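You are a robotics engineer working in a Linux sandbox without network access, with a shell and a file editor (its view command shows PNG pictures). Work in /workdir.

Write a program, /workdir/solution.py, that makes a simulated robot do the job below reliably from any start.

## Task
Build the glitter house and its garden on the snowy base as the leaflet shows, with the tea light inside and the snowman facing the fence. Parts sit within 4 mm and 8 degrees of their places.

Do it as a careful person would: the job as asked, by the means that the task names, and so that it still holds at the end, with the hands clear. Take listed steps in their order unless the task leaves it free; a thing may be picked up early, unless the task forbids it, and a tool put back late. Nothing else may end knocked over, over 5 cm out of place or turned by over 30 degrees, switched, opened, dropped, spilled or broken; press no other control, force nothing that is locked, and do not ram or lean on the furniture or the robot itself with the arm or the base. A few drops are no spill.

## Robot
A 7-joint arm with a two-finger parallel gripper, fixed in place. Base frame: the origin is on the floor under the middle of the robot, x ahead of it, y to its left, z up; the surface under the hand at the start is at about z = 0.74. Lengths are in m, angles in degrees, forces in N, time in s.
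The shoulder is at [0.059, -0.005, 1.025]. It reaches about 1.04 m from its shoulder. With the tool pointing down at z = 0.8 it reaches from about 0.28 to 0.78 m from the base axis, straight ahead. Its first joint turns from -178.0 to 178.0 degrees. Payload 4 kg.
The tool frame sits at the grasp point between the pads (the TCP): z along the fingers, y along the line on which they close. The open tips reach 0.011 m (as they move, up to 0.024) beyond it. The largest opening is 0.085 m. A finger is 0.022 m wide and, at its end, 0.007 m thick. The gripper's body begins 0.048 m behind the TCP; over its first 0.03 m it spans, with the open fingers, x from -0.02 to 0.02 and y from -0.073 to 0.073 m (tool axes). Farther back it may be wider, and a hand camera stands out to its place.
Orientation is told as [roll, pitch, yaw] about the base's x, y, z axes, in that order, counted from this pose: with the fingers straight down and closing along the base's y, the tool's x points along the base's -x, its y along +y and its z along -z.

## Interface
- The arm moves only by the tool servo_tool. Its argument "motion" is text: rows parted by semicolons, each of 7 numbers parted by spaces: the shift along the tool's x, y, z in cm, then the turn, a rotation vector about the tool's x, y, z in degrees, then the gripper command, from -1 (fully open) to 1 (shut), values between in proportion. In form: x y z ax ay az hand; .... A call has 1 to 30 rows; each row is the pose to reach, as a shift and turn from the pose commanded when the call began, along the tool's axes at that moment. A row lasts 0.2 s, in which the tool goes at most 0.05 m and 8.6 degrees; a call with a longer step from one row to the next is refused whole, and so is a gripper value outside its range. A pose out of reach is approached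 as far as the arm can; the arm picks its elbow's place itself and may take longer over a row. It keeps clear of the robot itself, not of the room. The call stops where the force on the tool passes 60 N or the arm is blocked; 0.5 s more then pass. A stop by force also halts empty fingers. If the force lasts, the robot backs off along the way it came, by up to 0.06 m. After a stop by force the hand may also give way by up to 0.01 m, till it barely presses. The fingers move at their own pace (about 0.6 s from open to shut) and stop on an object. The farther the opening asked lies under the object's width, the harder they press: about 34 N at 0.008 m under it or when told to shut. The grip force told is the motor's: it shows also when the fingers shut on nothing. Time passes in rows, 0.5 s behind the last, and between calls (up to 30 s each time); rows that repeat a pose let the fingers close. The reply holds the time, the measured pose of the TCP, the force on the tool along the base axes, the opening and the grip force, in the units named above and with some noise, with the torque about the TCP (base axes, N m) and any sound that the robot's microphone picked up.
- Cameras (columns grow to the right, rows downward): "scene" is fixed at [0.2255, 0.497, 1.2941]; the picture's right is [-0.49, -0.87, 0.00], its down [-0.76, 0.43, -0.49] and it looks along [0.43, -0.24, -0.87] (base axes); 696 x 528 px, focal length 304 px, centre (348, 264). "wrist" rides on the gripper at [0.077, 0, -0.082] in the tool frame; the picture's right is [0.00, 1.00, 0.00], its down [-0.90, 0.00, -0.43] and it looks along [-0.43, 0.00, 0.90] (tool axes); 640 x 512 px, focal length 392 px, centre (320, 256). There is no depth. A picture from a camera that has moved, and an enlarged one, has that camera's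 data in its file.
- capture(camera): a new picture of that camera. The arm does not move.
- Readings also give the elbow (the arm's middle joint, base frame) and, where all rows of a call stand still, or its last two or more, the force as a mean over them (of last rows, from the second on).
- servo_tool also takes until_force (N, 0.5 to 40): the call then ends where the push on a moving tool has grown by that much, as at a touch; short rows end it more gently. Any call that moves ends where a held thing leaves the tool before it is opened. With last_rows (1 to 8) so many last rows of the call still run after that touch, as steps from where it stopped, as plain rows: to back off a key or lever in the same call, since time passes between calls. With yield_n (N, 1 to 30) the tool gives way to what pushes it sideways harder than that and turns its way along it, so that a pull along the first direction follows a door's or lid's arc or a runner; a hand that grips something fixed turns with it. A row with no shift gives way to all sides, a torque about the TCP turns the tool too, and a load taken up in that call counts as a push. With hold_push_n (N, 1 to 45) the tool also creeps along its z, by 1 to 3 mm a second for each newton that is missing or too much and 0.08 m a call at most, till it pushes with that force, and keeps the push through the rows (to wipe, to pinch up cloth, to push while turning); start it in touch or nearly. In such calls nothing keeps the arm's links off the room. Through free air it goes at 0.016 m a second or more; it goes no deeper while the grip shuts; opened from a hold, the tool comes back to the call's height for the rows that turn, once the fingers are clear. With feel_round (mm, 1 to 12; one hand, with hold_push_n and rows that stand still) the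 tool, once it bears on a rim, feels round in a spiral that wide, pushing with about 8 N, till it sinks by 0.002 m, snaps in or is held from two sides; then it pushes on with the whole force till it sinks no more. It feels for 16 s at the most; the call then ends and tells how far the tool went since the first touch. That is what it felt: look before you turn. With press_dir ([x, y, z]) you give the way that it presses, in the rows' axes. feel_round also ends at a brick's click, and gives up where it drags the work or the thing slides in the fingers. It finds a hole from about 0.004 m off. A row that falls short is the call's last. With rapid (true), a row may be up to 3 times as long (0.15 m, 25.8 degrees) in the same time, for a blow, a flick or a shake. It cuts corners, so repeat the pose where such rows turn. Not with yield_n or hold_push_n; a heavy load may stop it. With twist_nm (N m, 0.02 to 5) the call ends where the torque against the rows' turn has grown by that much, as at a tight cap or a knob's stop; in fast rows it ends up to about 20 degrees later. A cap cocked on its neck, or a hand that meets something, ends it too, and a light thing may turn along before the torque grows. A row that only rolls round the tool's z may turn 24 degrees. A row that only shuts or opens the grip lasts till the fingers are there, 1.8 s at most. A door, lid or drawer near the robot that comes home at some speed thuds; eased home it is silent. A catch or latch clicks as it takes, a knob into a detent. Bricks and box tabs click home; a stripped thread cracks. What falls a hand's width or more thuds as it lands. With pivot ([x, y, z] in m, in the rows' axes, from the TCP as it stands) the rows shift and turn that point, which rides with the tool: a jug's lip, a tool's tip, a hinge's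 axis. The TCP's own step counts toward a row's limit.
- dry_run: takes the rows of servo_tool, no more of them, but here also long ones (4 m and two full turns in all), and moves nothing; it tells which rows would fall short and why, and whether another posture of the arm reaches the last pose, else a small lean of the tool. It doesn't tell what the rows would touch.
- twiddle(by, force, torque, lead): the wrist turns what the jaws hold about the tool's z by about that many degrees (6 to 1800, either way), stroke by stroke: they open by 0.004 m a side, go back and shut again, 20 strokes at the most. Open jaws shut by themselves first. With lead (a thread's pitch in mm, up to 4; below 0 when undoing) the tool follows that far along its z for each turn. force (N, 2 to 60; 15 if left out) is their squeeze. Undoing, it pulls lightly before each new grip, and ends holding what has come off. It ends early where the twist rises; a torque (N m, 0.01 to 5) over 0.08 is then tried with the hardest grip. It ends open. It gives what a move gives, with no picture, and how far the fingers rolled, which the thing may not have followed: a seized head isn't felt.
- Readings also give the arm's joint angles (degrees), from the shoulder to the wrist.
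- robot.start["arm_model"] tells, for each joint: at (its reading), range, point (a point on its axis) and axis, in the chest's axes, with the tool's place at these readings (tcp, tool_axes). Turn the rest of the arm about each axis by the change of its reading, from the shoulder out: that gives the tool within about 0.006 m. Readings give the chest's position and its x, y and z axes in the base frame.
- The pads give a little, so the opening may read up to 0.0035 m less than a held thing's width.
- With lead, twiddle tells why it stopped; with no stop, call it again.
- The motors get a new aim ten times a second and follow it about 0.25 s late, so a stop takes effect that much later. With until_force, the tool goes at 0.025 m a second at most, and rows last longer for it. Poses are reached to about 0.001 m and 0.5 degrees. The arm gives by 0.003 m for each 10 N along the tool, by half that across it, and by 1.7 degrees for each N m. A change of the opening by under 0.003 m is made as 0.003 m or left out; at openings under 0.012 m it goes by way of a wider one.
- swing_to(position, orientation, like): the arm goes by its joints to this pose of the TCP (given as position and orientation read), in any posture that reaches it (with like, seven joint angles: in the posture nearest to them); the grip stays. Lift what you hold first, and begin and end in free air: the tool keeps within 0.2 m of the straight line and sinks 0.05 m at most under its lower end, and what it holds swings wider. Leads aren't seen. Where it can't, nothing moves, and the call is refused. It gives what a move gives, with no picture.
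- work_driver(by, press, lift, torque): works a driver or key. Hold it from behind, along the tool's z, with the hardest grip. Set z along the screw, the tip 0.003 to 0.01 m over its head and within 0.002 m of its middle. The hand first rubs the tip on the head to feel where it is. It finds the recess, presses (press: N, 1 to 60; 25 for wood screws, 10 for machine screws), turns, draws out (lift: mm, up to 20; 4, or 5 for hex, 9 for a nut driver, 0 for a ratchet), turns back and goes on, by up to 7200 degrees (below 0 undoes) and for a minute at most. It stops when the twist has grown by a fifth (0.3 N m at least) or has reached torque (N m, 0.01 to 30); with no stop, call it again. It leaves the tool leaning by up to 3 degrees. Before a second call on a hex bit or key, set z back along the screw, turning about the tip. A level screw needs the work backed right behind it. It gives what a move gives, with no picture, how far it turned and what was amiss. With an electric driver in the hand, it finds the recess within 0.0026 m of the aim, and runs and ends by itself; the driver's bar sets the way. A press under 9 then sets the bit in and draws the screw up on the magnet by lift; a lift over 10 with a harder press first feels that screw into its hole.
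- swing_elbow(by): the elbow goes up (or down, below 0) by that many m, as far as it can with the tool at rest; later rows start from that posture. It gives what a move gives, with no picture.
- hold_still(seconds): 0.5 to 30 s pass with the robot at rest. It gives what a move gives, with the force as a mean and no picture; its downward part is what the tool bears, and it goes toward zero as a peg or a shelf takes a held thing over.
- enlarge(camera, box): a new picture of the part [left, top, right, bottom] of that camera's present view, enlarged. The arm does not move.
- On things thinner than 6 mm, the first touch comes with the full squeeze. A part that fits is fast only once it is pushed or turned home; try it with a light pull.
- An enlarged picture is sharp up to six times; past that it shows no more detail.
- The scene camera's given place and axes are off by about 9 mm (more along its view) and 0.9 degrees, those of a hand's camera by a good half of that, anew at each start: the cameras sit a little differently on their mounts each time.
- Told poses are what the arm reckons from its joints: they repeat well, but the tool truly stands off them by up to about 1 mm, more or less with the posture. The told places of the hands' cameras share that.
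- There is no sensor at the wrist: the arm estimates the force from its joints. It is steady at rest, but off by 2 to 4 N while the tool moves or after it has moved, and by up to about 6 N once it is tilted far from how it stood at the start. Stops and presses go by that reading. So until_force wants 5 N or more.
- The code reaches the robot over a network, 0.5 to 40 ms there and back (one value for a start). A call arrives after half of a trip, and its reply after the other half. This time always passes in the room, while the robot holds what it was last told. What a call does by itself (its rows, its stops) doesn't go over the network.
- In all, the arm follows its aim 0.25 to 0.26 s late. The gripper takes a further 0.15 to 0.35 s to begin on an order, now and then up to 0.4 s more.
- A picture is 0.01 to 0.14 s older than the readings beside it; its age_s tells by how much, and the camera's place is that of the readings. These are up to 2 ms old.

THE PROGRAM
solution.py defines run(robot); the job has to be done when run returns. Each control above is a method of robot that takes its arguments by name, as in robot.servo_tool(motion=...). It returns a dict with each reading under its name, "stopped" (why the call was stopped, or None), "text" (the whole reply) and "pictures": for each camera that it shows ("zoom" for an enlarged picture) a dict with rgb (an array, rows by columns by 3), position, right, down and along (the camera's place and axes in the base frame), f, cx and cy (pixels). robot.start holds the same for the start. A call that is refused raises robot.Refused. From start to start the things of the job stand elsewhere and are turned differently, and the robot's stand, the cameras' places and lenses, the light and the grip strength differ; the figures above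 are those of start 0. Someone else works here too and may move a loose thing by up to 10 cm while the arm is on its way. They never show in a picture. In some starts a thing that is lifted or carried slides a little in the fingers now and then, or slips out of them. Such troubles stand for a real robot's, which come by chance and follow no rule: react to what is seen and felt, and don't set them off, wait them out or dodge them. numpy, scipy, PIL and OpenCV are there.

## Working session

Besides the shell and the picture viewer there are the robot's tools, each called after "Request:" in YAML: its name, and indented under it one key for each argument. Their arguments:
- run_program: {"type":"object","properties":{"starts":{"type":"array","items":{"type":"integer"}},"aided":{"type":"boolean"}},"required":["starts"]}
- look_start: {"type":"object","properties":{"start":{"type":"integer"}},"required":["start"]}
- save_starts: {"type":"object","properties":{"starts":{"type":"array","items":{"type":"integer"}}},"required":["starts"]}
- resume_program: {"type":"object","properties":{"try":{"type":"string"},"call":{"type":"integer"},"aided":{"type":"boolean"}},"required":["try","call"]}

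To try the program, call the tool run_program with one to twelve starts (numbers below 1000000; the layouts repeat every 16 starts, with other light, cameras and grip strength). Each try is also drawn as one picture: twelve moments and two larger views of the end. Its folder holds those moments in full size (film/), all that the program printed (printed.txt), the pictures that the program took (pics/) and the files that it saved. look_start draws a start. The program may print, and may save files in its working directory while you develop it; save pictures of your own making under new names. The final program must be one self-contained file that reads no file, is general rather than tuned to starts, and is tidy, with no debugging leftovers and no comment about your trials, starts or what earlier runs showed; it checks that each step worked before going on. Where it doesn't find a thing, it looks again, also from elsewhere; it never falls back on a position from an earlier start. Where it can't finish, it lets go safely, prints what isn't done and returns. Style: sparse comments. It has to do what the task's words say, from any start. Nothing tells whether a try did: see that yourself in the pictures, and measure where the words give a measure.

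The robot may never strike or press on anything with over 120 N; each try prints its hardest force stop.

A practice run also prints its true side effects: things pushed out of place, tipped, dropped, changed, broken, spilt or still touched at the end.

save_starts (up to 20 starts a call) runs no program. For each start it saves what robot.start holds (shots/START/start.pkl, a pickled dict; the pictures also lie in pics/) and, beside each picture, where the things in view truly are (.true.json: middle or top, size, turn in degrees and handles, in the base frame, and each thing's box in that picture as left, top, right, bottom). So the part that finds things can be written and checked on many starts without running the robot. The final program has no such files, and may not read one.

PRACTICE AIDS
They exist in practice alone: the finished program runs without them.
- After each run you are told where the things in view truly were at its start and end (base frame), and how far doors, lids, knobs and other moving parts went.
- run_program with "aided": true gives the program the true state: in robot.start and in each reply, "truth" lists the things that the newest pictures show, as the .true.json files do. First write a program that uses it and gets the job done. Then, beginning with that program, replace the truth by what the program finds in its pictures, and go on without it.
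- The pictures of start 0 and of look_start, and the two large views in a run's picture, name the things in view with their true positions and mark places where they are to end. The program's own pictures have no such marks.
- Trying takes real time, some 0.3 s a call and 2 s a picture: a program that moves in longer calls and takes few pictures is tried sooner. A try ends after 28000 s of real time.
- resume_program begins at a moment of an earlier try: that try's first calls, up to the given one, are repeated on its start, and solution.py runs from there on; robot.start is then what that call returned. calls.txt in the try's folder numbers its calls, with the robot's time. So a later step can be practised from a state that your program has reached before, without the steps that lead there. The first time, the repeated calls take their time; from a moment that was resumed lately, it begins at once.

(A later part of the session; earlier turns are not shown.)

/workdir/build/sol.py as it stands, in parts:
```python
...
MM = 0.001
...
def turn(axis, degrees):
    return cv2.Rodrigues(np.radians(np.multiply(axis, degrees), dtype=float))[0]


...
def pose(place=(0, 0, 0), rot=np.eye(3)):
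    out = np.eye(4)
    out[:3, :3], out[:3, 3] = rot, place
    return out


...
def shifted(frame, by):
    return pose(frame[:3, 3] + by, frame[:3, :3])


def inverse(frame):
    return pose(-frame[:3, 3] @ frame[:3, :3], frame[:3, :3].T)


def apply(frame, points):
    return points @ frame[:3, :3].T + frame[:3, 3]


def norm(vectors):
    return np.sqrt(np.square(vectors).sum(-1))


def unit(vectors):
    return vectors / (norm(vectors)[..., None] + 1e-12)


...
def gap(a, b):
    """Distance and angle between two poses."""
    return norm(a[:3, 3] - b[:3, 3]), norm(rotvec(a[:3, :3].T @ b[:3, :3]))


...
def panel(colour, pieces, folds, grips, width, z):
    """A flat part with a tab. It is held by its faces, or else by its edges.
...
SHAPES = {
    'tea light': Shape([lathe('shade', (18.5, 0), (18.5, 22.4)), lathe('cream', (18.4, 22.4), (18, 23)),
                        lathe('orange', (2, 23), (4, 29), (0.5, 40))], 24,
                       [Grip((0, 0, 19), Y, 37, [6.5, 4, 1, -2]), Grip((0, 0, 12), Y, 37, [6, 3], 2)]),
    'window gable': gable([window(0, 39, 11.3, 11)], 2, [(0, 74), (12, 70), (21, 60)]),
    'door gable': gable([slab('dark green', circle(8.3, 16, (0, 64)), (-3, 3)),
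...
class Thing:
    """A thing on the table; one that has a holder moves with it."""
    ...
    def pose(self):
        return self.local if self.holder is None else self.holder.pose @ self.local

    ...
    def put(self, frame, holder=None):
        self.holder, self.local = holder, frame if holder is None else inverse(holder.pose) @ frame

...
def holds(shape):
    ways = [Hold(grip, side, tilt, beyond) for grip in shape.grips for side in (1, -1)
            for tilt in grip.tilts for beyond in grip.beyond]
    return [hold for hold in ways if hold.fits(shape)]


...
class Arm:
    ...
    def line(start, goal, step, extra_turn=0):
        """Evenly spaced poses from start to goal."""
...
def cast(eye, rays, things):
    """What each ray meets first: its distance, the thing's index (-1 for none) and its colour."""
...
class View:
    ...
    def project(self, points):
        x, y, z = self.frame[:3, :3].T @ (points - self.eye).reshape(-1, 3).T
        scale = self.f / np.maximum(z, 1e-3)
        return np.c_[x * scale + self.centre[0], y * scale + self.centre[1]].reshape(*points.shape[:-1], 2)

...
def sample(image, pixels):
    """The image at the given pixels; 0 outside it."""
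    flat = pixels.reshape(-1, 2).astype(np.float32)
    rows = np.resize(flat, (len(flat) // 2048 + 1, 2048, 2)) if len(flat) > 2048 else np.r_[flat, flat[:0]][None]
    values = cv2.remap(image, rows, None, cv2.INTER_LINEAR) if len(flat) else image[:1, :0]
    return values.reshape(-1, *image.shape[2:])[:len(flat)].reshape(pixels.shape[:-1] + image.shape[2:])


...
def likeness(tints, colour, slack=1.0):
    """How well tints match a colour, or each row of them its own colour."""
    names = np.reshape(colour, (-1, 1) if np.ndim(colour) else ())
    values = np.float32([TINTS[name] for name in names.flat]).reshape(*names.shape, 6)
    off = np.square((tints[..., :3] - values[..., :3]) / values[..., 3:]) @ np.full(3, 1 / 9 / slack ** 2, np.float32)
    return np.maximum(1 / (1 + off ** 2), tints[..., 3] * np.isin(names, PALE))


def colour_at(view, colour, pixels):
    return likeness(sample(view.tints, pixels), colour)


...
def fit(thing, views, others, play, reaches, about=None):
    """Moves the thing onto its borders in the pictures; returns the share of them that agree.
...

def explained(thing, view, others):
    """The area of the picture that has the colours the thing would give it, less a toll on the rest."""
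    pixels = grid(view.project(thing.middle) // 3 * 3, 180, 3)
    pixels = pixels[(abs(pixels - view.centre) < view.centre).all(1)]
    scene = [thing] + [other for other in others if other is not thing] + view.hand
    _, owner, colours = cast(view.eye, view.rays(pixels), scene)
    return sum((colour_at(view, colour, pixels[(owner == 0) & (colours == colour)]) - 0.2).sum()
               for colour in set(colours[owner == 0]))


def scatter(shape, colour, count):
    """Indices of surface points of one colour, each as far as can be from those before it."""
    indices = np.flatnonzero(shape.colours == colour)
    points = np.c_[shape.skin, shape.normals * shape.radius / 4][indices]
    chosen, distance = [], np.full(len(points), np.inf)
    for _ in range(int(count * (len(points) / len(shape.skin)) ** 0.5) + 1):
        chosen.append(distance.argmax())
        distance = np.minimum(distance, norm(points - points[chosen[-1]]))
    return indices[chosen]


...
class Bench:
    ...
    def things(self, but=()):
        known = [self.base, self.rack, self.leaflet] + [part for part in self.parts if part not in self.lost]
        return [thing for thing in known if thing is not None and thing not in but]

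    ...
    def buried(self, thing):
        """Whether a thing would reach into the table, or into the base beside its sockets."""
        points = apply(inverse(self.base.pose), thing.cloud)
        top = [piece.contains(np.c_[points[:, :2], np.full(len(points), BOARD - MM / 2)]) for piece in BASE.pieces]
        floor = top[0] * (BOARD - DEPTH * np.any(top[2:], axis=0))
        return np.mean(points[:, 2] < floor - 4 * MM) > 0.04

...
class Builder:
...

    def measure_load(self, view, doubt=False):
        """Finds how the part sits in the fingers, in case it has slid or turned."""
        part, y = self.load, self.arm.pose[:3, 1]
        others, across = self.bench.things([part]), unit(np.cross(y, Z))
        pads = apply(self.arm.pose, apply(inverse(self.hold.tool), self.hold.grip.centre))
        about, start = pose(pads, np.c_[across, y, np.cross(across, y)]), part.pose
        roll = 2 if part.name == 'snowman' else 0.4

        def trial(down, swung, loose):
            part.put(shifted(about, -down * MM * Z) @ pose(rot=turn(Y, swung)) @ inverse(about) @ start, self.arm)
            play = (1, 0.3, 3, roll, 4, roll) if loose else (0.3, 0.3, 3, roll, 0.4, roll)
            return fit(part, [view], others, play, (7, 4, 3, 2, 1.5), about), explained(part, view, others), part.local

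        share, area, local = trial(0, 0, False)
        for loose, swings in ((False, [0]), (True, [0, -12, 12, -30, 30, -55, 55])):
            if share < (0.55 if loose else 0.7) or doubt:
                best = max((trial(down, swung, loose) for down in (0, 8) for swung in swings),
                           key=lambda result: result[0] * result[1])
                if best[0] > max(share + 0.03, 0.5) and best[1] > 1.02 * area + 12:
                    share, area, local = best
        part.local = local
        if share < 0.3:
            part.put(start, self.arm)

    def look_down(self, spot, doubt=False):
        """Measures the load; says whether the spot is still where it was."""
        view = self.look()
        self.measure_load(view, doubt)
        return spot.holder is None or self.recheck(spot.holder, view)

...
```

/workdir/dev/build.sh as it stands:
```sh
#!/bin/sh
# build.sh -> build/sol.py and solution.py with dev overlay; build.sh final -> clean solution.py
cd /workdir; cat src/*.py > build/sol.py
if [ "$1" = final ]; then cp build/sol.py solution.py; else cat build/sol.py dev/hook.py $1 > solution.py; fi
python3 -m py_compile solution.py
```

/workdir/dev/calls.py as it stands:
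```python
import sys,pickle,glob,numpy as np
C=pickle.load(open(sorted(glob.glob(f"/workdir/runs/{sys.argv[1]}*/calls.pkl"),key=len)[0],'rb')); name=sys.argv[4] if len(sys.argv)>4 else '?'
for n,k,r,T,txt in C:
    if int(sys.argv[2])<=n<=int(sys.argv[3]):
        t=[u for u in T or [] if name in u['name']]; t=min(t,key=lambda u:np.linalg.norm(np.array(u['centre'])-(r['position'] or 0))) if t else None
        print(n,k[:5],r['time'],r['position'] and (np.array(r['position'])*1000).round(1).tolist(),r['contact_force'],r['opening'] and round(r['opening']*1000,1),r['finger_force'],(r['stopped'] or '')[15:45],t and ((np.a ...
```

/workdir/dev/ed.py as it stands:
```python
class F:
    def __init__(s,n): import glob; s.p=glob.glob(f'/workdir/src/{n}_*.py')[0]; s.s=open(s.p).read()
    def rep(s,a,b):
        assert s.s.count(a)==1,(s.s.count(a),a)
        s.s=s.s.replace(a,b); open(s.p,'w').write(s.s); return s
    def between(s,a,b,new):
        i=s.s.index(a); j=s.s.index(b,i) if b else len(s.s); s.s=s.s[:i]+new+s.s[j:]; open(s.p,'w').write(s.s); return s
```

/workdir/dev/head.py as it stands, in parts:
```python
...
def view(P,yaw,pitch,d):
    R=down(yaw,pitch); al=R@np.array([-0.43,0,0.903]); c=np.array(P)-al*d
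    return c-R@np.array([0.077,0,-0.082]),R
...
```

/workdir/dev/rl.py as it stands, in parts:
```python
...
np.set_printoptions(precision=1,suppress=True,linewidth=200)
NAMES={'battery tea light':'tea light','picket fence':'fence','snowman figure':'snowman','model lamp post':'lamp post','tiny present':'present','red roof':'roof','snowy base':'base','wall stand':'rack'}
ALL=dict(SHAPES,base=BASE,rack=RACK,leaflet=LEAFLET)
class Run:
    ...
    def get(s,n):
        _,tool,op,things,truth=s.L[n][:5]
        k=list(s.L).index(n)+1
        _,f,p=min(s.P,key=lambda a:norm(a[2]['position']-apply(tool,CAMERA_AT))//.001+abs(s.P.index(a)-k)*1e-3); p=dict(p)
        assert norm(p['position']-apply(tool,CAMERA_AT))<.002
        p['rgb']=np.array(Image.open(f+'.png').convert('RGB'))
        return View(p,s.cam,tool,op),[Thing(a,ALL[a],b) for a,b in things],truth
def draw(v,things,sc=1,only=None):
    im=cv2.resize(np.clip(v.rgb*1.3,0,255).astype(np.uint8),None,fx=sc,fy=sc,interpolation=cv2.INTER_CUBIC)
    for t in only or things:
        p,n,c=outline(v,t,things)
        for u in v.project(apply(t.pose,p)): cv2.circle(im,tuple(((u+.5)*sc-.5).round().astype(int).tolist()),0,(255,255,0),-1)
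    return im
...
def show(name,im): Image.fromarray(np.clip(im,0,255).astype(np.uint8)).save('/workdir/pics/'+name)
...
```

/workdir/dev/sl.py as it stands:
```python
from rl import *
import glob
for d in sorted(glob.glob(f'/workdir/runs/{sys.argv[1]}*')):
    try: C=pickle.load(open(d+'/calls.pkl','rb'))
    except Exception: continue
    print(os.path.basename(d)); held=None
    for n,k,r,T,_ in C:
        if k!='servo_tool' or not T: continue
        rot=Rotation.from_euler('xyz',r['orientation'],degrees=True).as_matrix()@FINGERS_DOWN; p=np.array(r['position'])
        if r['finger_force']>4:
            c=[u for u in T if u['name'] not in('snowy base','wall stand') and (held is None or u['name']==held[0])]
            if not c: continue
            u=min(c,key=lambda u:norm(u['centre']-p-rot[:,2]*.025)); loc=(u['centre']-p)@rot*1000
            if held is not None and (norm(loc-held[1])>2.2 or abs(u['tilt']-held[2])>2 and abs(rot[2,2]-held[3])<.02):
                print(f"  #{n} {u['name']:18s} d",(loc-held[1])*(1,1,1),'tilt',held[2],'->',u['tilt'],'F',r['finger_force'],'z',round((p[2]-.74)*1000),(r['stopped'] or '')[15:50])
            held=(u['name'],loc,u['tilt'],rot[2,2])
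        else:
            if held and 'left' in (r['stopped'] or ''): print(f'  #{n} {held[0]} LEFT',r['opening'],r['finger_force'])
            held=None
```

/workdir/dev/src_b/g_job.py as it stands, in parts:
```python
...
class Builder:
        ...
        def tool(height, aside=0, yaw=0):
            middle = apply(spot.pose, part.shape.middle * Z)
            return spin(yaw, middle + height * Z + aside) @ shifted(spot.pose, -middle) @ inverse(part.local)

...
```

View /workdir/pics/a.png

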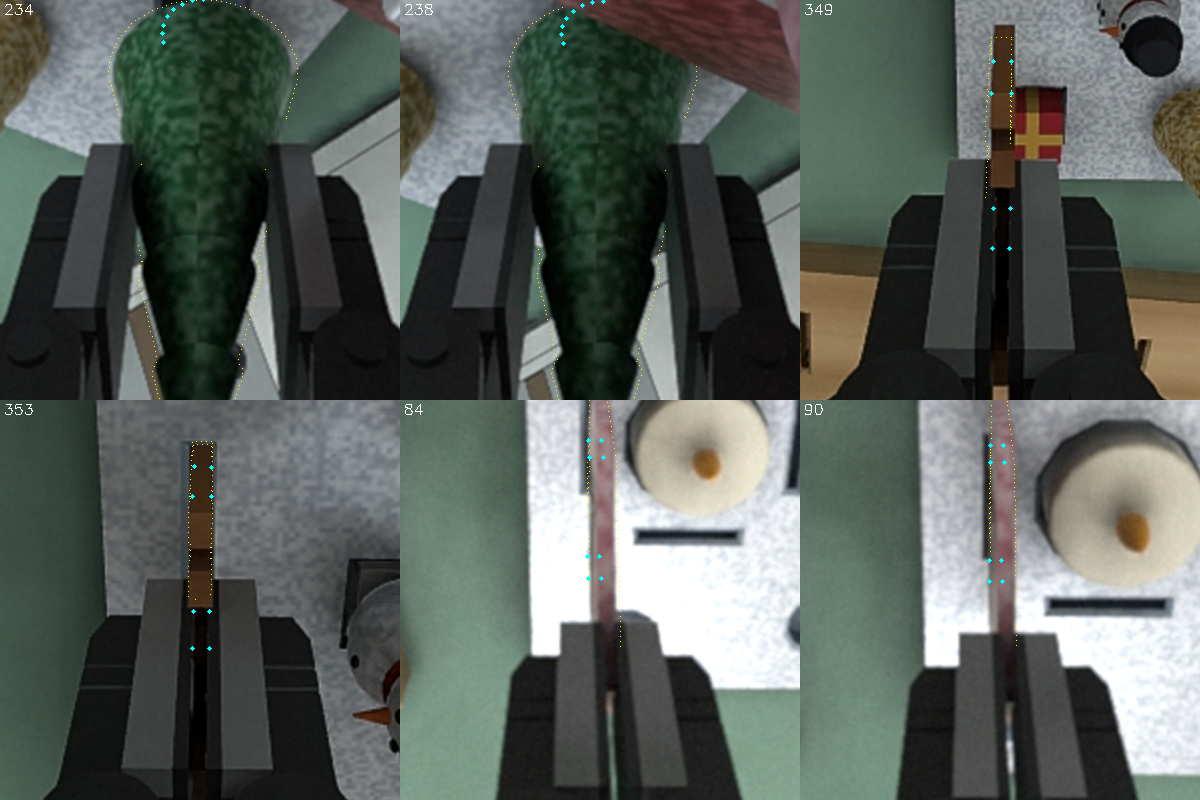

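```bash
cd /workdir/dev; grep -A3 "^fence #339" ../runs/019_start204/dev.txt | cut -c1-130; python3 - <<'E'
from ed import F
d=F('d')
d.between("def explained(","def scatter(",'''def explained(shape, frames, view, others):
    """For each pose of a shape, the area of the picture that has its colours rather than those behind it."""
    corners = view.project(np.vstack([apply(frame, shape.corners) for frame in frames]))
    (left, top), (right, bottom) = np.maximum(corners.min(0), 0), np.minimum(corners.max(0), 2 * view.centre)
    pixels = np.mgrid[left:max(right, left + 1):2, top:max(bottom, top + 1):2].reshape(2, -1).T
    rays, tints = view.rays(pixels), sample(view.tints, pixels)

    def seen(things):
        depth, _, colours = cast(view.eye, rays, things)
        return depth, sum(likeness(tints, colour) * (colours == colour) for colour in set(colours))

    nearest, behind = seen(others + view.hand)
    return np.array([(alike * (1 - behind) - (1 - alike) * (0.15 + 0.4 * behind))[depth < nearest].sum()
                     for depth, alike in (seen([Thing('', shape, frame)]) for frame in frames)])


''')
g=F('g')
g.between("        def trial(down, swung, loose):","    def look_down(",'''        def trial(down, swung, play):
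            part.put(shifted(about, -down * MM * Z) @ pose(rot=turn(Y, swung)) @ inverse(about) @ start, self.arm)
            return fit(part, [view], others, play, (7, 4, 3, 2, 1.5), about), part.pose

        slides = [trial(down, 0, (0.3, 0.3, 3, roll, 0.4, roll)) for down in (0, 8, 16, 24)]
        swings = [trial(down, swung, (1, 0.3, 3, roll, 4, roll))
                  for down in (0, 8) for swung in (0, -12, 12, -30, 30, -55, 55) if doubt]
        shares, frames = map(np.array, zip(*slides, *swings))
        areas = explained(part.shape, frames, view, others)
        tolls = np.r_[0, [1] * (len(slides) - 1), [3] * len(swings)] * (0.02 * abs(areas[0]) + 10)
        best = np.where((shares >= min(shares[0], 0.55)) & (shares > 0.3), areas - tolls, -np.inf).argmax()
        part.put(frames[best] if shares[best] > 0.3 else start, self.arm)

''')
E
./build.sh; cat > ml.py <<'E'
from rl import *
import glob,types
from collections import defaultdict
doubt=int(sys.argv[2]); ups=[float(x) for x in sys.argv[3].split(',')]; step=int(sys.argv[4]) if len(sys.argv)>4 else 1
stat=defaultdict(list); t0=time.process_time(); cnt=0
for d in sorted(glob.glob(f'/workdir/runs/{sys.argv[1]}*/views.pkl')):
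    nm=d.split('/')[-2]; R=Run(nm); prev=None; ks=[k for k in R.L if R.L[k][5]]
    for n in ks[::step]:
        v,th,tr=R.get(n); name,local=R.L[n][5]; tool=v.hand[0].pose; sh=SHAPES[name]
        c=[u for u in tr if NAMES.get(u['name'],u['name'])==name]; b=[u for u in tr if u['name']=='snowy base']
        if not c: continue
        me=min([t for t in th if t.name==name],key=lambda t:norm(t.middle-apply(tool@local,sh.middle))); th.remove(me)
        u=min(c,key=lambda u:norm(u['centre']-me.middle))
        if u['tilt']>3 or me.tilt>3: continue
        bias=th[0].middle-b[0]['centre'] if b else np.zeros(3)
        if norm(bias)>.004: continue
        true=u['centre']+bias; dz=true[2]-apply(me.pose,sh.middle*Z)[2]
        for up in ups:
            arm=types.SimpleNamespace(pose=tool); part=Thing(name,sh,None); part.put(shifted(me.pose,(dz+up*MM)*Z),arm)
            hold=min(holds(sh),key=lambda h:gap(h.tool,inverse(local))[0]+gap(h.tool,inverse(local))[1]*MM)
            B=types.SimpleNamespace(load=part,arm=arm,hold=hold,bench=types.SimpleNamespace(things=lambda but:th))
            Builder.measure_load(B,view=v,doubt=bool(doubt)); cnt+=1
            e=(apply(part.pose,sh.middle*Z)-true)*1000; sw=gap(part.pose,me.pose)[1]; bad=abs(e[2])>3 or sw>3
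            stat[name,up].append(bad)
            if bad: print(nm[4:],n,name,'up',up,e,f'sw {sw:.0f} h {(me.pose[2,3]-.747)*1000:.0f}')
print({f'{k[0]} {k[1]:.0f}':f'{sum(v)}/{len(v)}' for k,v in stat.items()},f'{(time.process_time()-t0)/cnt:.2f}s')
E
(OMP_NUM_THREADS=1 python3 ml.py 019_start20[01] 0 0,14 > /tmp/m1.txt & OMP_NUM_THREADS=1 python3 ml.py 019_start20[34] 0 0,14 > /tmp/m2.txt; wait); cat /tmp/m1.txt /tmp/m2.txt | cut -c1-700
```

```text
fence #339 t=567 q 0.49 lean 0 grip [0 0 28] to seat [0.5 -0.6 0.1] yaw 0.3 tilt 0.0/0
   close True q 0.45 0.0/2.7/3.0 39.8N [0.5 -0.7 0.1] yaw -0.6 tilt 0.0/0
   load #349 s 0.94/0.94 moved [-0.1 0.3 -4.2] [-0.1 0.0 -0.2] err [-1.6 1.3 -4.5] yaw -0.0 tilt 0.5/0
   load #353 s 0.93/0.93 moved [0.0 0.1 0.9] [-0.1 0.0 -0.0] err [-1.6 0.8 -3.2] yaw 0.1 tilt 0.2/0
start200 71 window gable up 14.0 [ 0.2  0.9 11.2] sw 0 h 55
start200 75 window gable up 14.0 [ 0.5 -0.  12.6] sw 0 h 20
start200 79 window gable up 14.0 [ 0.7  0.9 11.8] sw 0 h 2
start200 96 low wall up 0.0 [ -0.2  -1.1 -14.8] sw 1 h 106
start200 96 low wall up 14.0 [ -0.2  -1.1 -11. ] sw 1 h 106
start200 119 low wall up 14.0 [ 0.6 -0.4 10.9] sw 1 h 107
start200 122 low wall up 14.0 [ 0.1 -0.7  9.6] sw 1 h 19
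start200 125 low wall up 14.0 [-0.1 -0.4 12.3] sw 0 h 1
start200 143 door gable up 14.0 [ 1.7  1.5 14.3] sw 0 h 106
start200 146 door gable up 14.0 [ 1.   0.8 12.4] sw 0 h 19
start200 149 door gable up 14.0 [ 1.1  1.5 12.1] sw 0 h 0
start200 322 lamp post up 14.0 [-0.5  0.8  8. ] sw 0 h 0
start200 407 fence up 14.0 [ 1.3  1.8 12.3] sw 0 h 133
start200 441 fence up 14.0 [-0.  -0.1  3.4] sw 0 h 1
start201 57 window gable up 14.0 [-0.3  1.8  9.4] sw 1 h 54
start201 61 window gable up 14.0 [-0.1  2.2  8.8] sw 1 h 20
start201 71 window gable up 14.0 [0.3 1.9 9.8] sw 0 h 3
start201 84 window gable up 14.0 [-0.9  1.2 11.7] sw 0 h 55
start201 87 window gable up 14.0 [-0.3  0.7 12.9] sw 0 h 20
start201 90 window gable up 14.0 [-0.4  0.9 13. ] sw 0 h 15
start201 93 window gable up 14.0 [-0.2  0.9 14.2] sw 0 h 14
start201 96 window gable up 14.0 [-0.1  1.3 12.2] sw 1 h 13
start201 99 window gable up 14.0 [-2.1  2.  13.5] sw 0 h 55
start201 103 window gable up 14.0 [-0.8  0.5 12.9] sw 0 h 20
start201 107 window gable up 14.0 [ 0.1  1.1 13.6] sw 0 h 10
start201 110 window gable up 14.0 [-0.3  0.6 13.2] sw 0 h 10
start201 113 window gable up 14.0 [-0.4  1.7 14.2] sw 1 h 9
start201 116 window gable up 14.0 [ 0.6  0.8 10.9] sw 0 h 55
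start201 120 window gable up 14.0 [ 0.3  0.9 13.2] sw 0 h 19
start201 124 window gable up 14.0 [-2.6  1.  11.9] sw 0 h 13
start201 127 window gable up 14.0 [-1.4  0.5 13.9] sw 0 h 6
start201 130 window gable up 14.0 [-0.9  0.5 13. ] sw 0 h 5
start201 147 low wall up 14.0 [-0.2 -0.6  4.9] sw 0 h 106
start201 151 low wall up 14.0 [-0.4 -0.3  6.8] sw 0 h 19
start201 157 low wall up 14.0 [-0.9  0.1  5.4] sw 0 h 1
start201 173 low wall up 14.0 [-1.2 -0.3  5.5] sw 1 h 106
start201 176 low wall up 14.0 [-1.3 -0.5  7.3] sw 1 h 19
start201 180 low wall up 14.0 [-1.3 -0.5 10.6] sw 0 h -0
start201 198 door gable up 14.0 [ 0.7  0.7 11.6] sw 0 h 106
start201 201 door gable up 14.0 [-0.1  0.9 11.5] sw 0 h 19
start201 204 door gable up 14.0 [ 0.5  0.4 10.1] sw 0 h 2
start201 430 fence up 14.0 [-1.2  0.7  4.7] sw 0 h 133
{'tea light 0': '0/4', 'tea light 14': '0/4', 'window gable 0': '0/23', 'window gable 14': '21/23', 'low wall 0': '1/13', 'low wall 14': '10/13', 'door gable 0': '0/6', 'door gable 14': '6/6', 'roof 0': '0/6', 'roof 14': '0/6', 'blue tree 0': '0/6', 'blue tree 14': '0/6', 'gold tree 0': '0/6', 'gold tree 14': '0/6', 'green tree 0': '0/6', 'green tree 14': '0/6', 'present 0': '0/8', 'present 14': '0/8', 'snowman 0': '0/7', 'snowman 14': '0/7', 'lamp post 0': '0/6', 'lamp post 14': '1/6', 'fence 0': '0/19', 'fence 14': '3/19'} 0.40s
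start203 77 low wall up 14.0 [-0.6 -0.7  5.9] sw 1 h 104
start203 80 low wall up 14.0 [-0.5 -0.7 13.9] sw 0 h 19
start203 83 low wall up 14.0 [-0.  -0.  13.5] sw 0 h 8
start203 86 low wall up 14.0 [-0.3 -0.7 13.5] sw 0 h 0
start203 104 low wall up 14.0 [-1.  -0.9 -3.4] sw 1 h 106
start203 107 low wall up 14.0 [-1.1 -0.9 12.5] sw 0 h 18
start203 110 low wall up 14.0 [-1.  -1.2 13.2] sw 0 h 7
start203 113 low wall up 14.0 [-0.9 -1.  13.1] sw 0 h 7
start203 116 low wall up 14.0 [-1.1 -2.  12.8] sw 0 h 0
start203 133 door gable up 14.0 [-0.7 -0.5 13.9] sw 0 h 105
start203 137 door gable up 14.0 [ 0.2  0.3 13.3] sw 0 h 18
start203 141 door gable up 14.0 [-0.8  0.  13.7] sw 0 h 0
start203 238 green tree up 0.0 [ -0.2  -0.5 -19. ] sw 0 h -2
start203 238 green tree up 14.0 [ -0.1  -0.3 -18.8] sw 0 h -2
start204 53 window gable up 14.0 [-1.   1.4 13. ] sw 0 h 55
start204 56 window gable up 14.0 [-1.2  1.3 13.4] sw 0 h 19
start204 59 window gable up 14.0 [-1.1 -0.1 13.4] sw 0 h -0
start204 78 low wall up 14.0 [-1.  -1.7 13.8] sw 1 h 106
start204 128 door gable up 14.0 [-1.4  1.2 13.3] sw 0 h 107
start204 131 door gable up 14.0 [-0.7  0.3 13.1] sw 0 h 19
start204 134 door gable up 14.0 [-0.8  0.1 12.8] sw 0 h -1
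start204 349 fence up 0.0 [-2.4  1.2 -4.5] sw 0 h 132
start204 357 fence up 0.0 [-1.9  1.4 -3. ] sw 0 h 5
{'tea light 0': '0/4', 'tea light 14': '0/4', 'window gable 0': '0/6', 'window gable 14': '3/6', 'low wall 0': '0/16', 'low wall 14': '10/16', 'door gable 0': '0/6', 'door gable 14': '6/6', 'roof 0': '0/6', 'roof 14': '0/6', 'blue tree 0': '0/6', 'blue tree 14': '0/6', 'gold tree 0': '0/6', 'gold tree 14': '0/6', 'green tree 0': '1/6', 'green tree 14': '1/6', 'present 0': '0/8', 'present 14': '0/8', 'snowman 0': '0/5', 'snowman 14': '0/5', 'lamp post 0': '0/6', 'lamp post 14': '0/6', 'fence 0': '2/12', 'fence 14': '0/12'} 0.44s
```

```bash
cd /workdir/dev; cat > h4.py <<'E'
from rl import *
ims=[]; Rs={}
for a in sys.argv[1:]:
    r,n=a.split(':'); R=Rs.setdefault(r,Run(r)); v,th,tr=R.get(int(n)); name,local=R.L[int(n)][5]
    me=min([t for t in th if t.name==name],key=lambda t:norm(t.middle-v.hand[0].pose[:3,3]))
    im=draw(v,th,2,[me]); L=cv2.resize(likeness(v.tints,'pink' if name!='fence' else 'brown'),None,fx=2,fy=2)
    for k in (8,16):
        u=v.project(apply(shifted(me.pose,-k*MM*Z),me.shape.corners)); u=u[u[:,1].argmin()]; cv2.line(im,(int(u[0]*2+14),int(u[1]*2)),(int(u[0]*2+30),int(u[1]*2)),(0,255,255))
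    x=int(v.project(me.middle)[0]*2); ims.append(np.hstack([im[300:1000,x-60:x+60],(L[300:1000,x-40:x+40,None]*255*np.ones(3)).astype(np.uint8)]))
show('a.png',np.hstack(ims))
E
python3 h4.py 019_start200:71 019_start200:96 019_start200:143 019_start201:84 019_start203:80 019_start204:349 019_start204:128
```

```text
(no output)
```

View /workdir/pics/a.png

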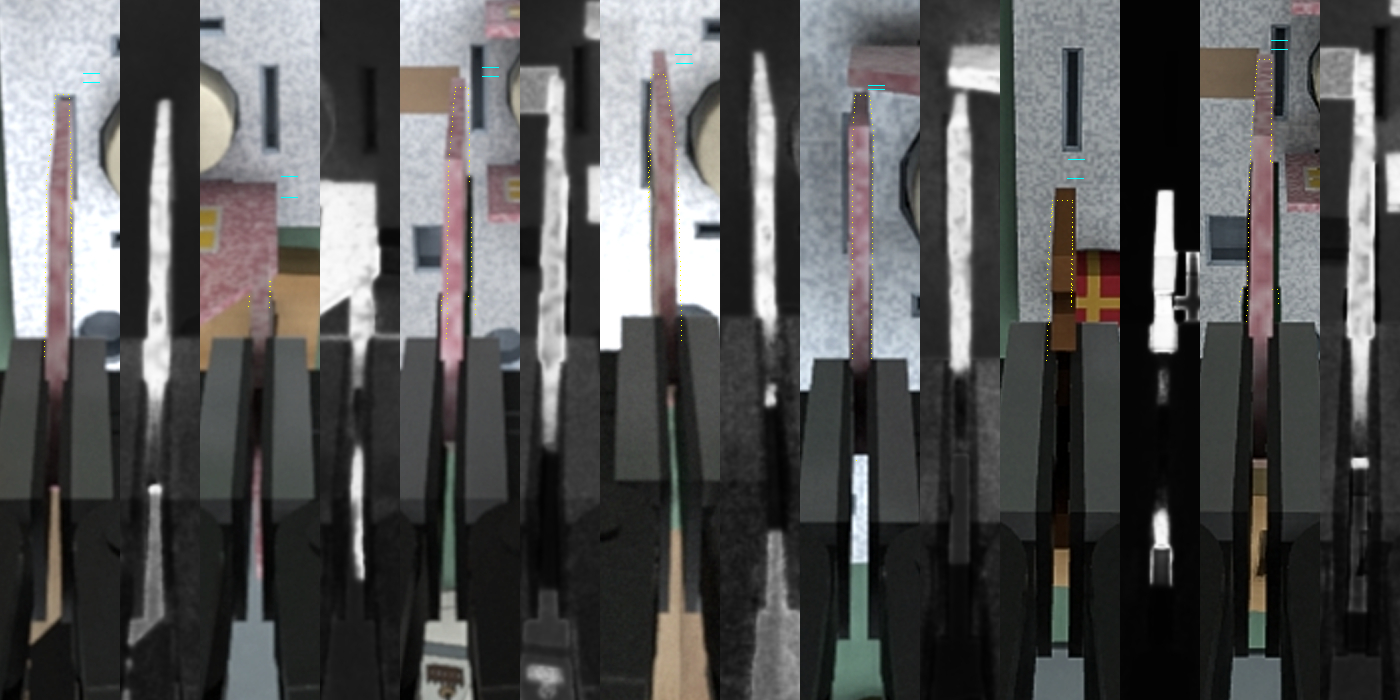

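```bash
cd /workdir/dev; python3 sl.py 019 | cut -c1-120; python3 calls.py 019_start204 343 350 fence | cut -c1-150;  python3 calls.py 019_start201 79 84 window | cut -c1-150
```

```text
019_start200
  #38 battery tea light  d [-0.6  0.3  0. ] tilt 0 -> 6 F 16.0 z 204 
  #39 battery tea light  d [ 0.6  0.8 -0.1] tilt 6 -> 9 F 15.6 z 320 
  #48 battery tea light  d [-1.  -0.5 -0.6] tilt 10 -> 0 F 15.5 z 66 
019_start201
  #55 window gable       d [ 1.  -0.3  3.7] tilt 2 -> 1 F 36.7 z 154 
  #82 window gable       d [-0.8 -0.2 16.5] tilt 0 -> 0 F 36.3 z 113 
  #83 window gable       d [0.9 1.1 2.2] tilt 0 -> 0 F 36.9 z 151 
  #220 red roof           d [-0.2 -0.3 -0.1] tilt 0 -> 4 F 25.8 z 191 
  #221 red roof           d [ 0.5 -0.6  0.5] tilt 4 -> 0 F 25.3 z 185 
  #374 model lamp post    d [-0.7  0.5 -2.3] tilt 0 -> 0 F 21.3 z 217 
  #400 picket fence       d [-0.3  0.4  4.5] tilt 0 -> 0 F 23.7 z 180 
  #401 picket fence       d [-1.1 -0.8  2.4] tilt 0 -> 0 F 23.7 z 178 
019_start203
  #294 snowman figure     d [-0.7  0.5 -0.7] tilt 1 -> 4 F 10.8 z 44 
019_start204
  #246 tiny present       d [-0.5  0.1 -0.1] tilt 0 -> 4 F 26.2 z 179 
  #247 tiny present       d [ 1.4  0.6 -0.2] tilt 4 -> 1 F 26.4 z 177 
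343 captu None None None None None  ([139, 492, 765], 0, 0.036) 
344 servo 570.6 [139.3, 491.8, 794.1] [0.3, 0.7, 0.5] 14.3 0.0  ([139, 492, 765], 0, 0.036) 
345 servo 572.4 [139.0, 491.7, 793.9] [0.4, 0.8, 0.6] 2.7 39.8  ([139, 492, 765], 0, 0.036) 
346 servo 574.1 [139.5, 491.7, 810.5] [-0.2, 1.9, 0.7] 2.7 39.8  ([140, 492, 782], 0, 0.036) 
347 servo 578.9 [249.1, 472.5, 927.8] [-1.4, 0.8, 1.4] 2.7 39.6  ([250, 473, 899], 0, 0.036) 
348 servo 582.6 [377.8, 450.1, 925.6] [0.0, 0.6, 0.8] 2.7 39.5  ([379, 449, 897], 0, 0.036) 
349 captu None None None None None  ([441, 383, 765], 0, 0.036) 
350 servo 583.5 [377.7, 450.9, 927.0] [-0.4, -1.9, 2.2] 2.7 39.6  ([378, 450, 898], 0, 0.036) 
79 servo 145.1 [529.5, 190.3, 838.7] [-2.2, 0.8, 2.0] 14.1 0.0  ([530, 191, 792], 0, 0.091) 
80 servo 145.8 [529.3, 190.3, 836.7] [-1.2, 0.7, 1.6] 14.1 0.1  ([530, 191, 792], 0, 0.091) 
81 servo 147.6 [529.3, 190.2, 836.6] [-1.1, 0.7, 1.7] 2.9 36.5  ([529, 191, 793], 0, 0.091) 
82 servo 149.3 [529.6, 190.0, 853.1] [-1.0, -0.9, 1.0] 2.9 36.3  ([529, 190, 793], 0, 0.091) 
83 servo 154.0 [561.0, 219.9, 891.3] [-2.0, 1.0, 0.7] 2.9 36.9  ([562, 219, 829], 0, 0.091) 
84 captu None None None None None  ([562, 219, 829], 0, 0.091) 
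```

```bash
cd /workdir/dev; python3 - <<'E'
from ed import F
d=F('d')
d.rep('''    return np.array([(alike * (1 - behind) - (1 - alike) * (0.15 + 0.4 * behind))[depth < nearest].sum()
                     for depth, alike in (seen([Thing('', shape, frame)]) for frame in frames)])
''','''    toll = 0.15 * lit(tints) + 0.4 * behind
    return np.array([(alike * (1 - behind) - (1 - alike) * toll)[depth < nearest].sum()
                     for depth, alike in (seen([Thing('', shape, frame)]) for frame in frames)])


def slide_between_pads(panel, view):
    """How far a panel that is held by its faces has slid down, by where one can see through between the pads."""
    places = apply(view.hand[0].pose, np.linspace(0.018 * Z, -0.04 * Z, 120))
    tints = sample(view.tints, view.project(places)[:, None] + np.linspace((-3, 0), (3, 0), 7))
    through = (lit(tints) * (1 - likeness(tints, panel.shape.pieces[0].colour, 1.3))).max(1)
    slides, rays = np.arange(25) * MM, unit(places - view.eye)
    covered = [cast(view.eye + slide * Z, rays, [panel])[1] == 0 for slide in slides]
    return slides[(covered @ (0.5 - through) - 1.5 * (slides > 0)).argmax()]
''')
d.rep('''def colour_at(''','''def lit(tints):
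    return np.clip((tints[..., 2] - 3.6) / 0.4, 0, 1)


def colour_at(''')
g=F('g')
g.between("    def measure_load(","    def look_down(",'''    def measure_load(self, view, doubt):
        """Finds how far the part has slid down in the fingers and, in doubt, whether it has swung."""
        part, y = self.load, self.arm.pose[:3, 1]
        others, across = self.bench.things([part]), unit(np.cross(y, Z))
        pads = apply(self.arm.pose, apply(inverse(self.hold.tool), self.hold.grip.centre))
        about, start = pose(pads, np.c_[across, y, np.cross(across, y)]), part.pose
        roll = 2 if part.name == 'snowman' else 0.4

        def trial(down, swung, play):
            part.put(shifted(about, -down * Z) @ pose(rot=turn(Y, swung)) @ inverse(about) @ start, self.arm)
            share = fit(part, [view], others, play, (7, 4, 3, 2, 1.5), about)
            return share * (share > 0.3 and not self.bench.buried(part)), part.pose

        if self.hold.grip.width < 5 * MM and part.shape.panel:
            start = shifted(start, -slide_between_pads(part, view) * Z)
            slides = [trial(0, 0, (0.7, 0.3, 0.3, roll, 0.4, roll))]
        else:
            slides = [trial(down * MM, 0, (0.3, 0.3, 3, roll, 0.4, roll)) for down in (0, 8, 16)]
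        swings = [trial(down * MM, swung, (1, 0.3, 3, roll, 4, roll))
                  for down in (0, 8) for swung in (0, -12, 12, -30, 30, -55, 55) if doubt]
        shares, frames = map(np.array, zip(*slides, *swings))
        areas = explained(part.shape, frames, view, others)
        tolls = np.r_[0, [1] * (len(slides) - 1), [3] * len(swings)] * (0.02 * abs(areas[0]) + 10)
        best = np.where(shares >= np.clip(shares[0], 0.3, 0.55), areas - tolls, -np.inf).argmax()
        part.put(frames[best] if shares[best] else start, self.arm)

''')
E
./build.sh; sed -i 's/bench=types.SimpleNamespace(things=lambda but:th))/bench=types.SimpleNamespace(things=lambda but:th,buried=lambda t:Bench.buried(types.SimpleNamespace(base=th[0]),t)))/' ml.py
(OMP_NUM_THREADS=1 python3 ml.py 019_start20[01] 0 0,6,14 > /tmp/m1.txt & OMP_NUM_THREADS=1 python3 ml.py 019_start20[34] 0 0,6,14 > /tmp/m2.txt; wait); cat /tmp/m1.txt /tmp/m2.txt | grep -v "^{" | cut -c1-200 | head -50; tail -qn1 /tmp/m?.txt | cut -c50-400
```

```text
start200 71 window gable up 6.0 [0.3 1.  6. ] sw 0 h 55
start200 71 window gable up 14.0 [ 0.2  0.8 14. ] sw 0 h 55
start200 75 window gable up 14.0 [ 0.6  0.1 14. ] sw 0 h 20
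start200 96 low wall up 6.0 [ 0.2 -0.8  6. ] sw 0 h 106
start200 99 low wall up 6.0 [ 0.2 -0.7  6. ] sw 0 h 20
start200 99 low wall up 14.0 [ 0.1 -0.9 14. ] sw 0 h 20
start200 102 low wall up 6.0 [-0.1 -0.4  6. ] sw 0 h 1
start200 102 low wall up 14.0 [-0.1 -0.5 14. ] sw 0 h 1
start200 146 door gable up 6.0 [ 1.   0.6 -5. ] sw 0 h 19
start200 146 door gable up 14.0 [ 1.   0.6 -5. ] sw 0 h 19
start200 149 door gable up 6.0 [ 1.3  1.4 -6. ] sw 0 h 0
start200 149 door gable up 14.0 [ 1.3  1.4 -6. ] sw 0 h 0
start200 322 lamp post up 14.0 [-0.5  0.8  8. ] sw 0 h 0
start200 407 fence up 0.0 [ 1.4  1.5 -3. ] sw 0 h 133
start200 407 fence up 6.0 [ 1.4  1.5 -3. ] sw 0 h 133
start200 407 fence up 14.0 [ 1.4  1.5 -3. ] sw 0 h 133
start201 57 window gable up 6.0 [-0.2  1.8  6. ] sw 1 h 54
start201 57 window gable up 14.0 [-0.3  1.7 14. ] sw 1 h 54
start201 61 window gable up 6.0 [-0.   2.3  6. ] sw 1 h 20
start201 61 window gable up 14.0 [-0.  2. 14.] sw 1 h 20
start201 65 window gable up 6.0 [-0.   2.9  6. ] sw 0 h 12
start201 65 window gable up 14.0 [-0.1  2.8 14. ] sw 1 h 12
start201 68 window gable up 6.0 [0.1 1.4 6. ] sw 0 h 11
start201 68 window gable up 14.0 [0.1 1.5 5. ] sw 0 h 11
start201 71 window gable up 6.0 [0.4 2.2 3.9] sw 0 h 3
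start201 71 window gable up 14.0 [0.4 2.2 3.9] sw 0 h 3
start201 93 window gable up 6.0 [0.1 0.8 6. ] sw 0 h 14
start201 96 window gable up 6.0 [0.2 1.1 6. ] sw 0 h 13
start201 107 window gable up 6.0 [0.5 1.1 6. ] sw 0 h 10
start201 110 window gable up 6.0 [-0.1  0.5  6. ] sw 0 h 10
start201 113 window gable up 6.0 [-0.   1.4  6. ] sw 1 h 9
start201 120 window gable up 6.0 [0.5 0.8 6. ] sw 0 h 19
start201 127 window gable up 6.0 [-1.3  0.5  6. ] sw 0 h 6
start201 147 low wall up 6.0 [-0.3 -0.5  6. ] sw 0 h 106
start201 151 low wall up 6.0 [-0.5 -0.4  6. ] sw 0 h 19
start201 151 low wall up 14.0 [-0.4 -0.1 14. ] sw 0 h 19
start201 154 low wall up 6.0 [-0.7 -0.7  6. ] sw 0 h 9
start201 154 low wall up 14.0 [-0.7 -0.7 14. ] sw 0 h 9
start201 157 low wall up 6.0 [-0.9  0.1  6. ] sw 0 h 1
start201 157 low wall up 14.0 [-0.9 -0.   5. ] sw 0 h 1
start201 180 low wall up 6.0 [-1.1 -0.4  6. ] sw 0 h -0
start201 198 door gable up 6.0 [0.9 0.6 6. ] sw 0 h 106
start201 198 door gable up 14.0 [ 0.8  0.8 14. ] sw 0 h 106
start201 430 fence up 6.0 [-0.5  0.7  5.9] sw 0 h 133
start201 430 fence up 14.0 [-1.2  1.  14. ] sw 1 h 133
start201 436 fence up 6.0 [ 2.  -0.5  5.8] sw 0 h -1
start201 436 fence up 14.0 [ 1.6 -0.5  6.8] sw 0 h -1
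start203 133 door gable up 6.0 [-0.8 -0.5  6. ] sw 0 h 105
start203 141 door gable up 6.0 [-0.9  0.   6. ] sw 0 h 0
start203 369 fence up 6.0 [-2.   1.6  5.8] sw 0 h 0
 light 14': '0/4', 'window gable 0': '0/23', 'window gable 6': '13/23', 'window gable 14': '7/23', 'low wall 0': '0/13', 'low wall 6': '8/13', 'low wall 14': '5/13', 'door gable 0': '0/6', 'door gable 6': '3/6', 'door gable 14': '3/6', 'roof 0': '0/6', 'roof 6': '0/6', 'roof 14': '0/6', 'blue tree 0': '0/6', 'blue tree 6': '0/6', 'blue tree 14': '0/
 light 14': '0/4', 'window gable 0': '0/6', 'window gable 6': '0/6', 'window gable 14': '0/6', 'low wall 0': '0/16', 'low wall 6': '7/16', 'low wall 14': '7/16', 'door gable 0': '0/6', 'door gable 6': '4/6', 'door gable 14': '0/6', 'roof 0': '0/6', 'roof 6': '0/6', 'roof 14': '0/6', 'blue tree 0': '0/6', 'blue tree 6': '0/6', 'blue tree 14': '0/6', 
```

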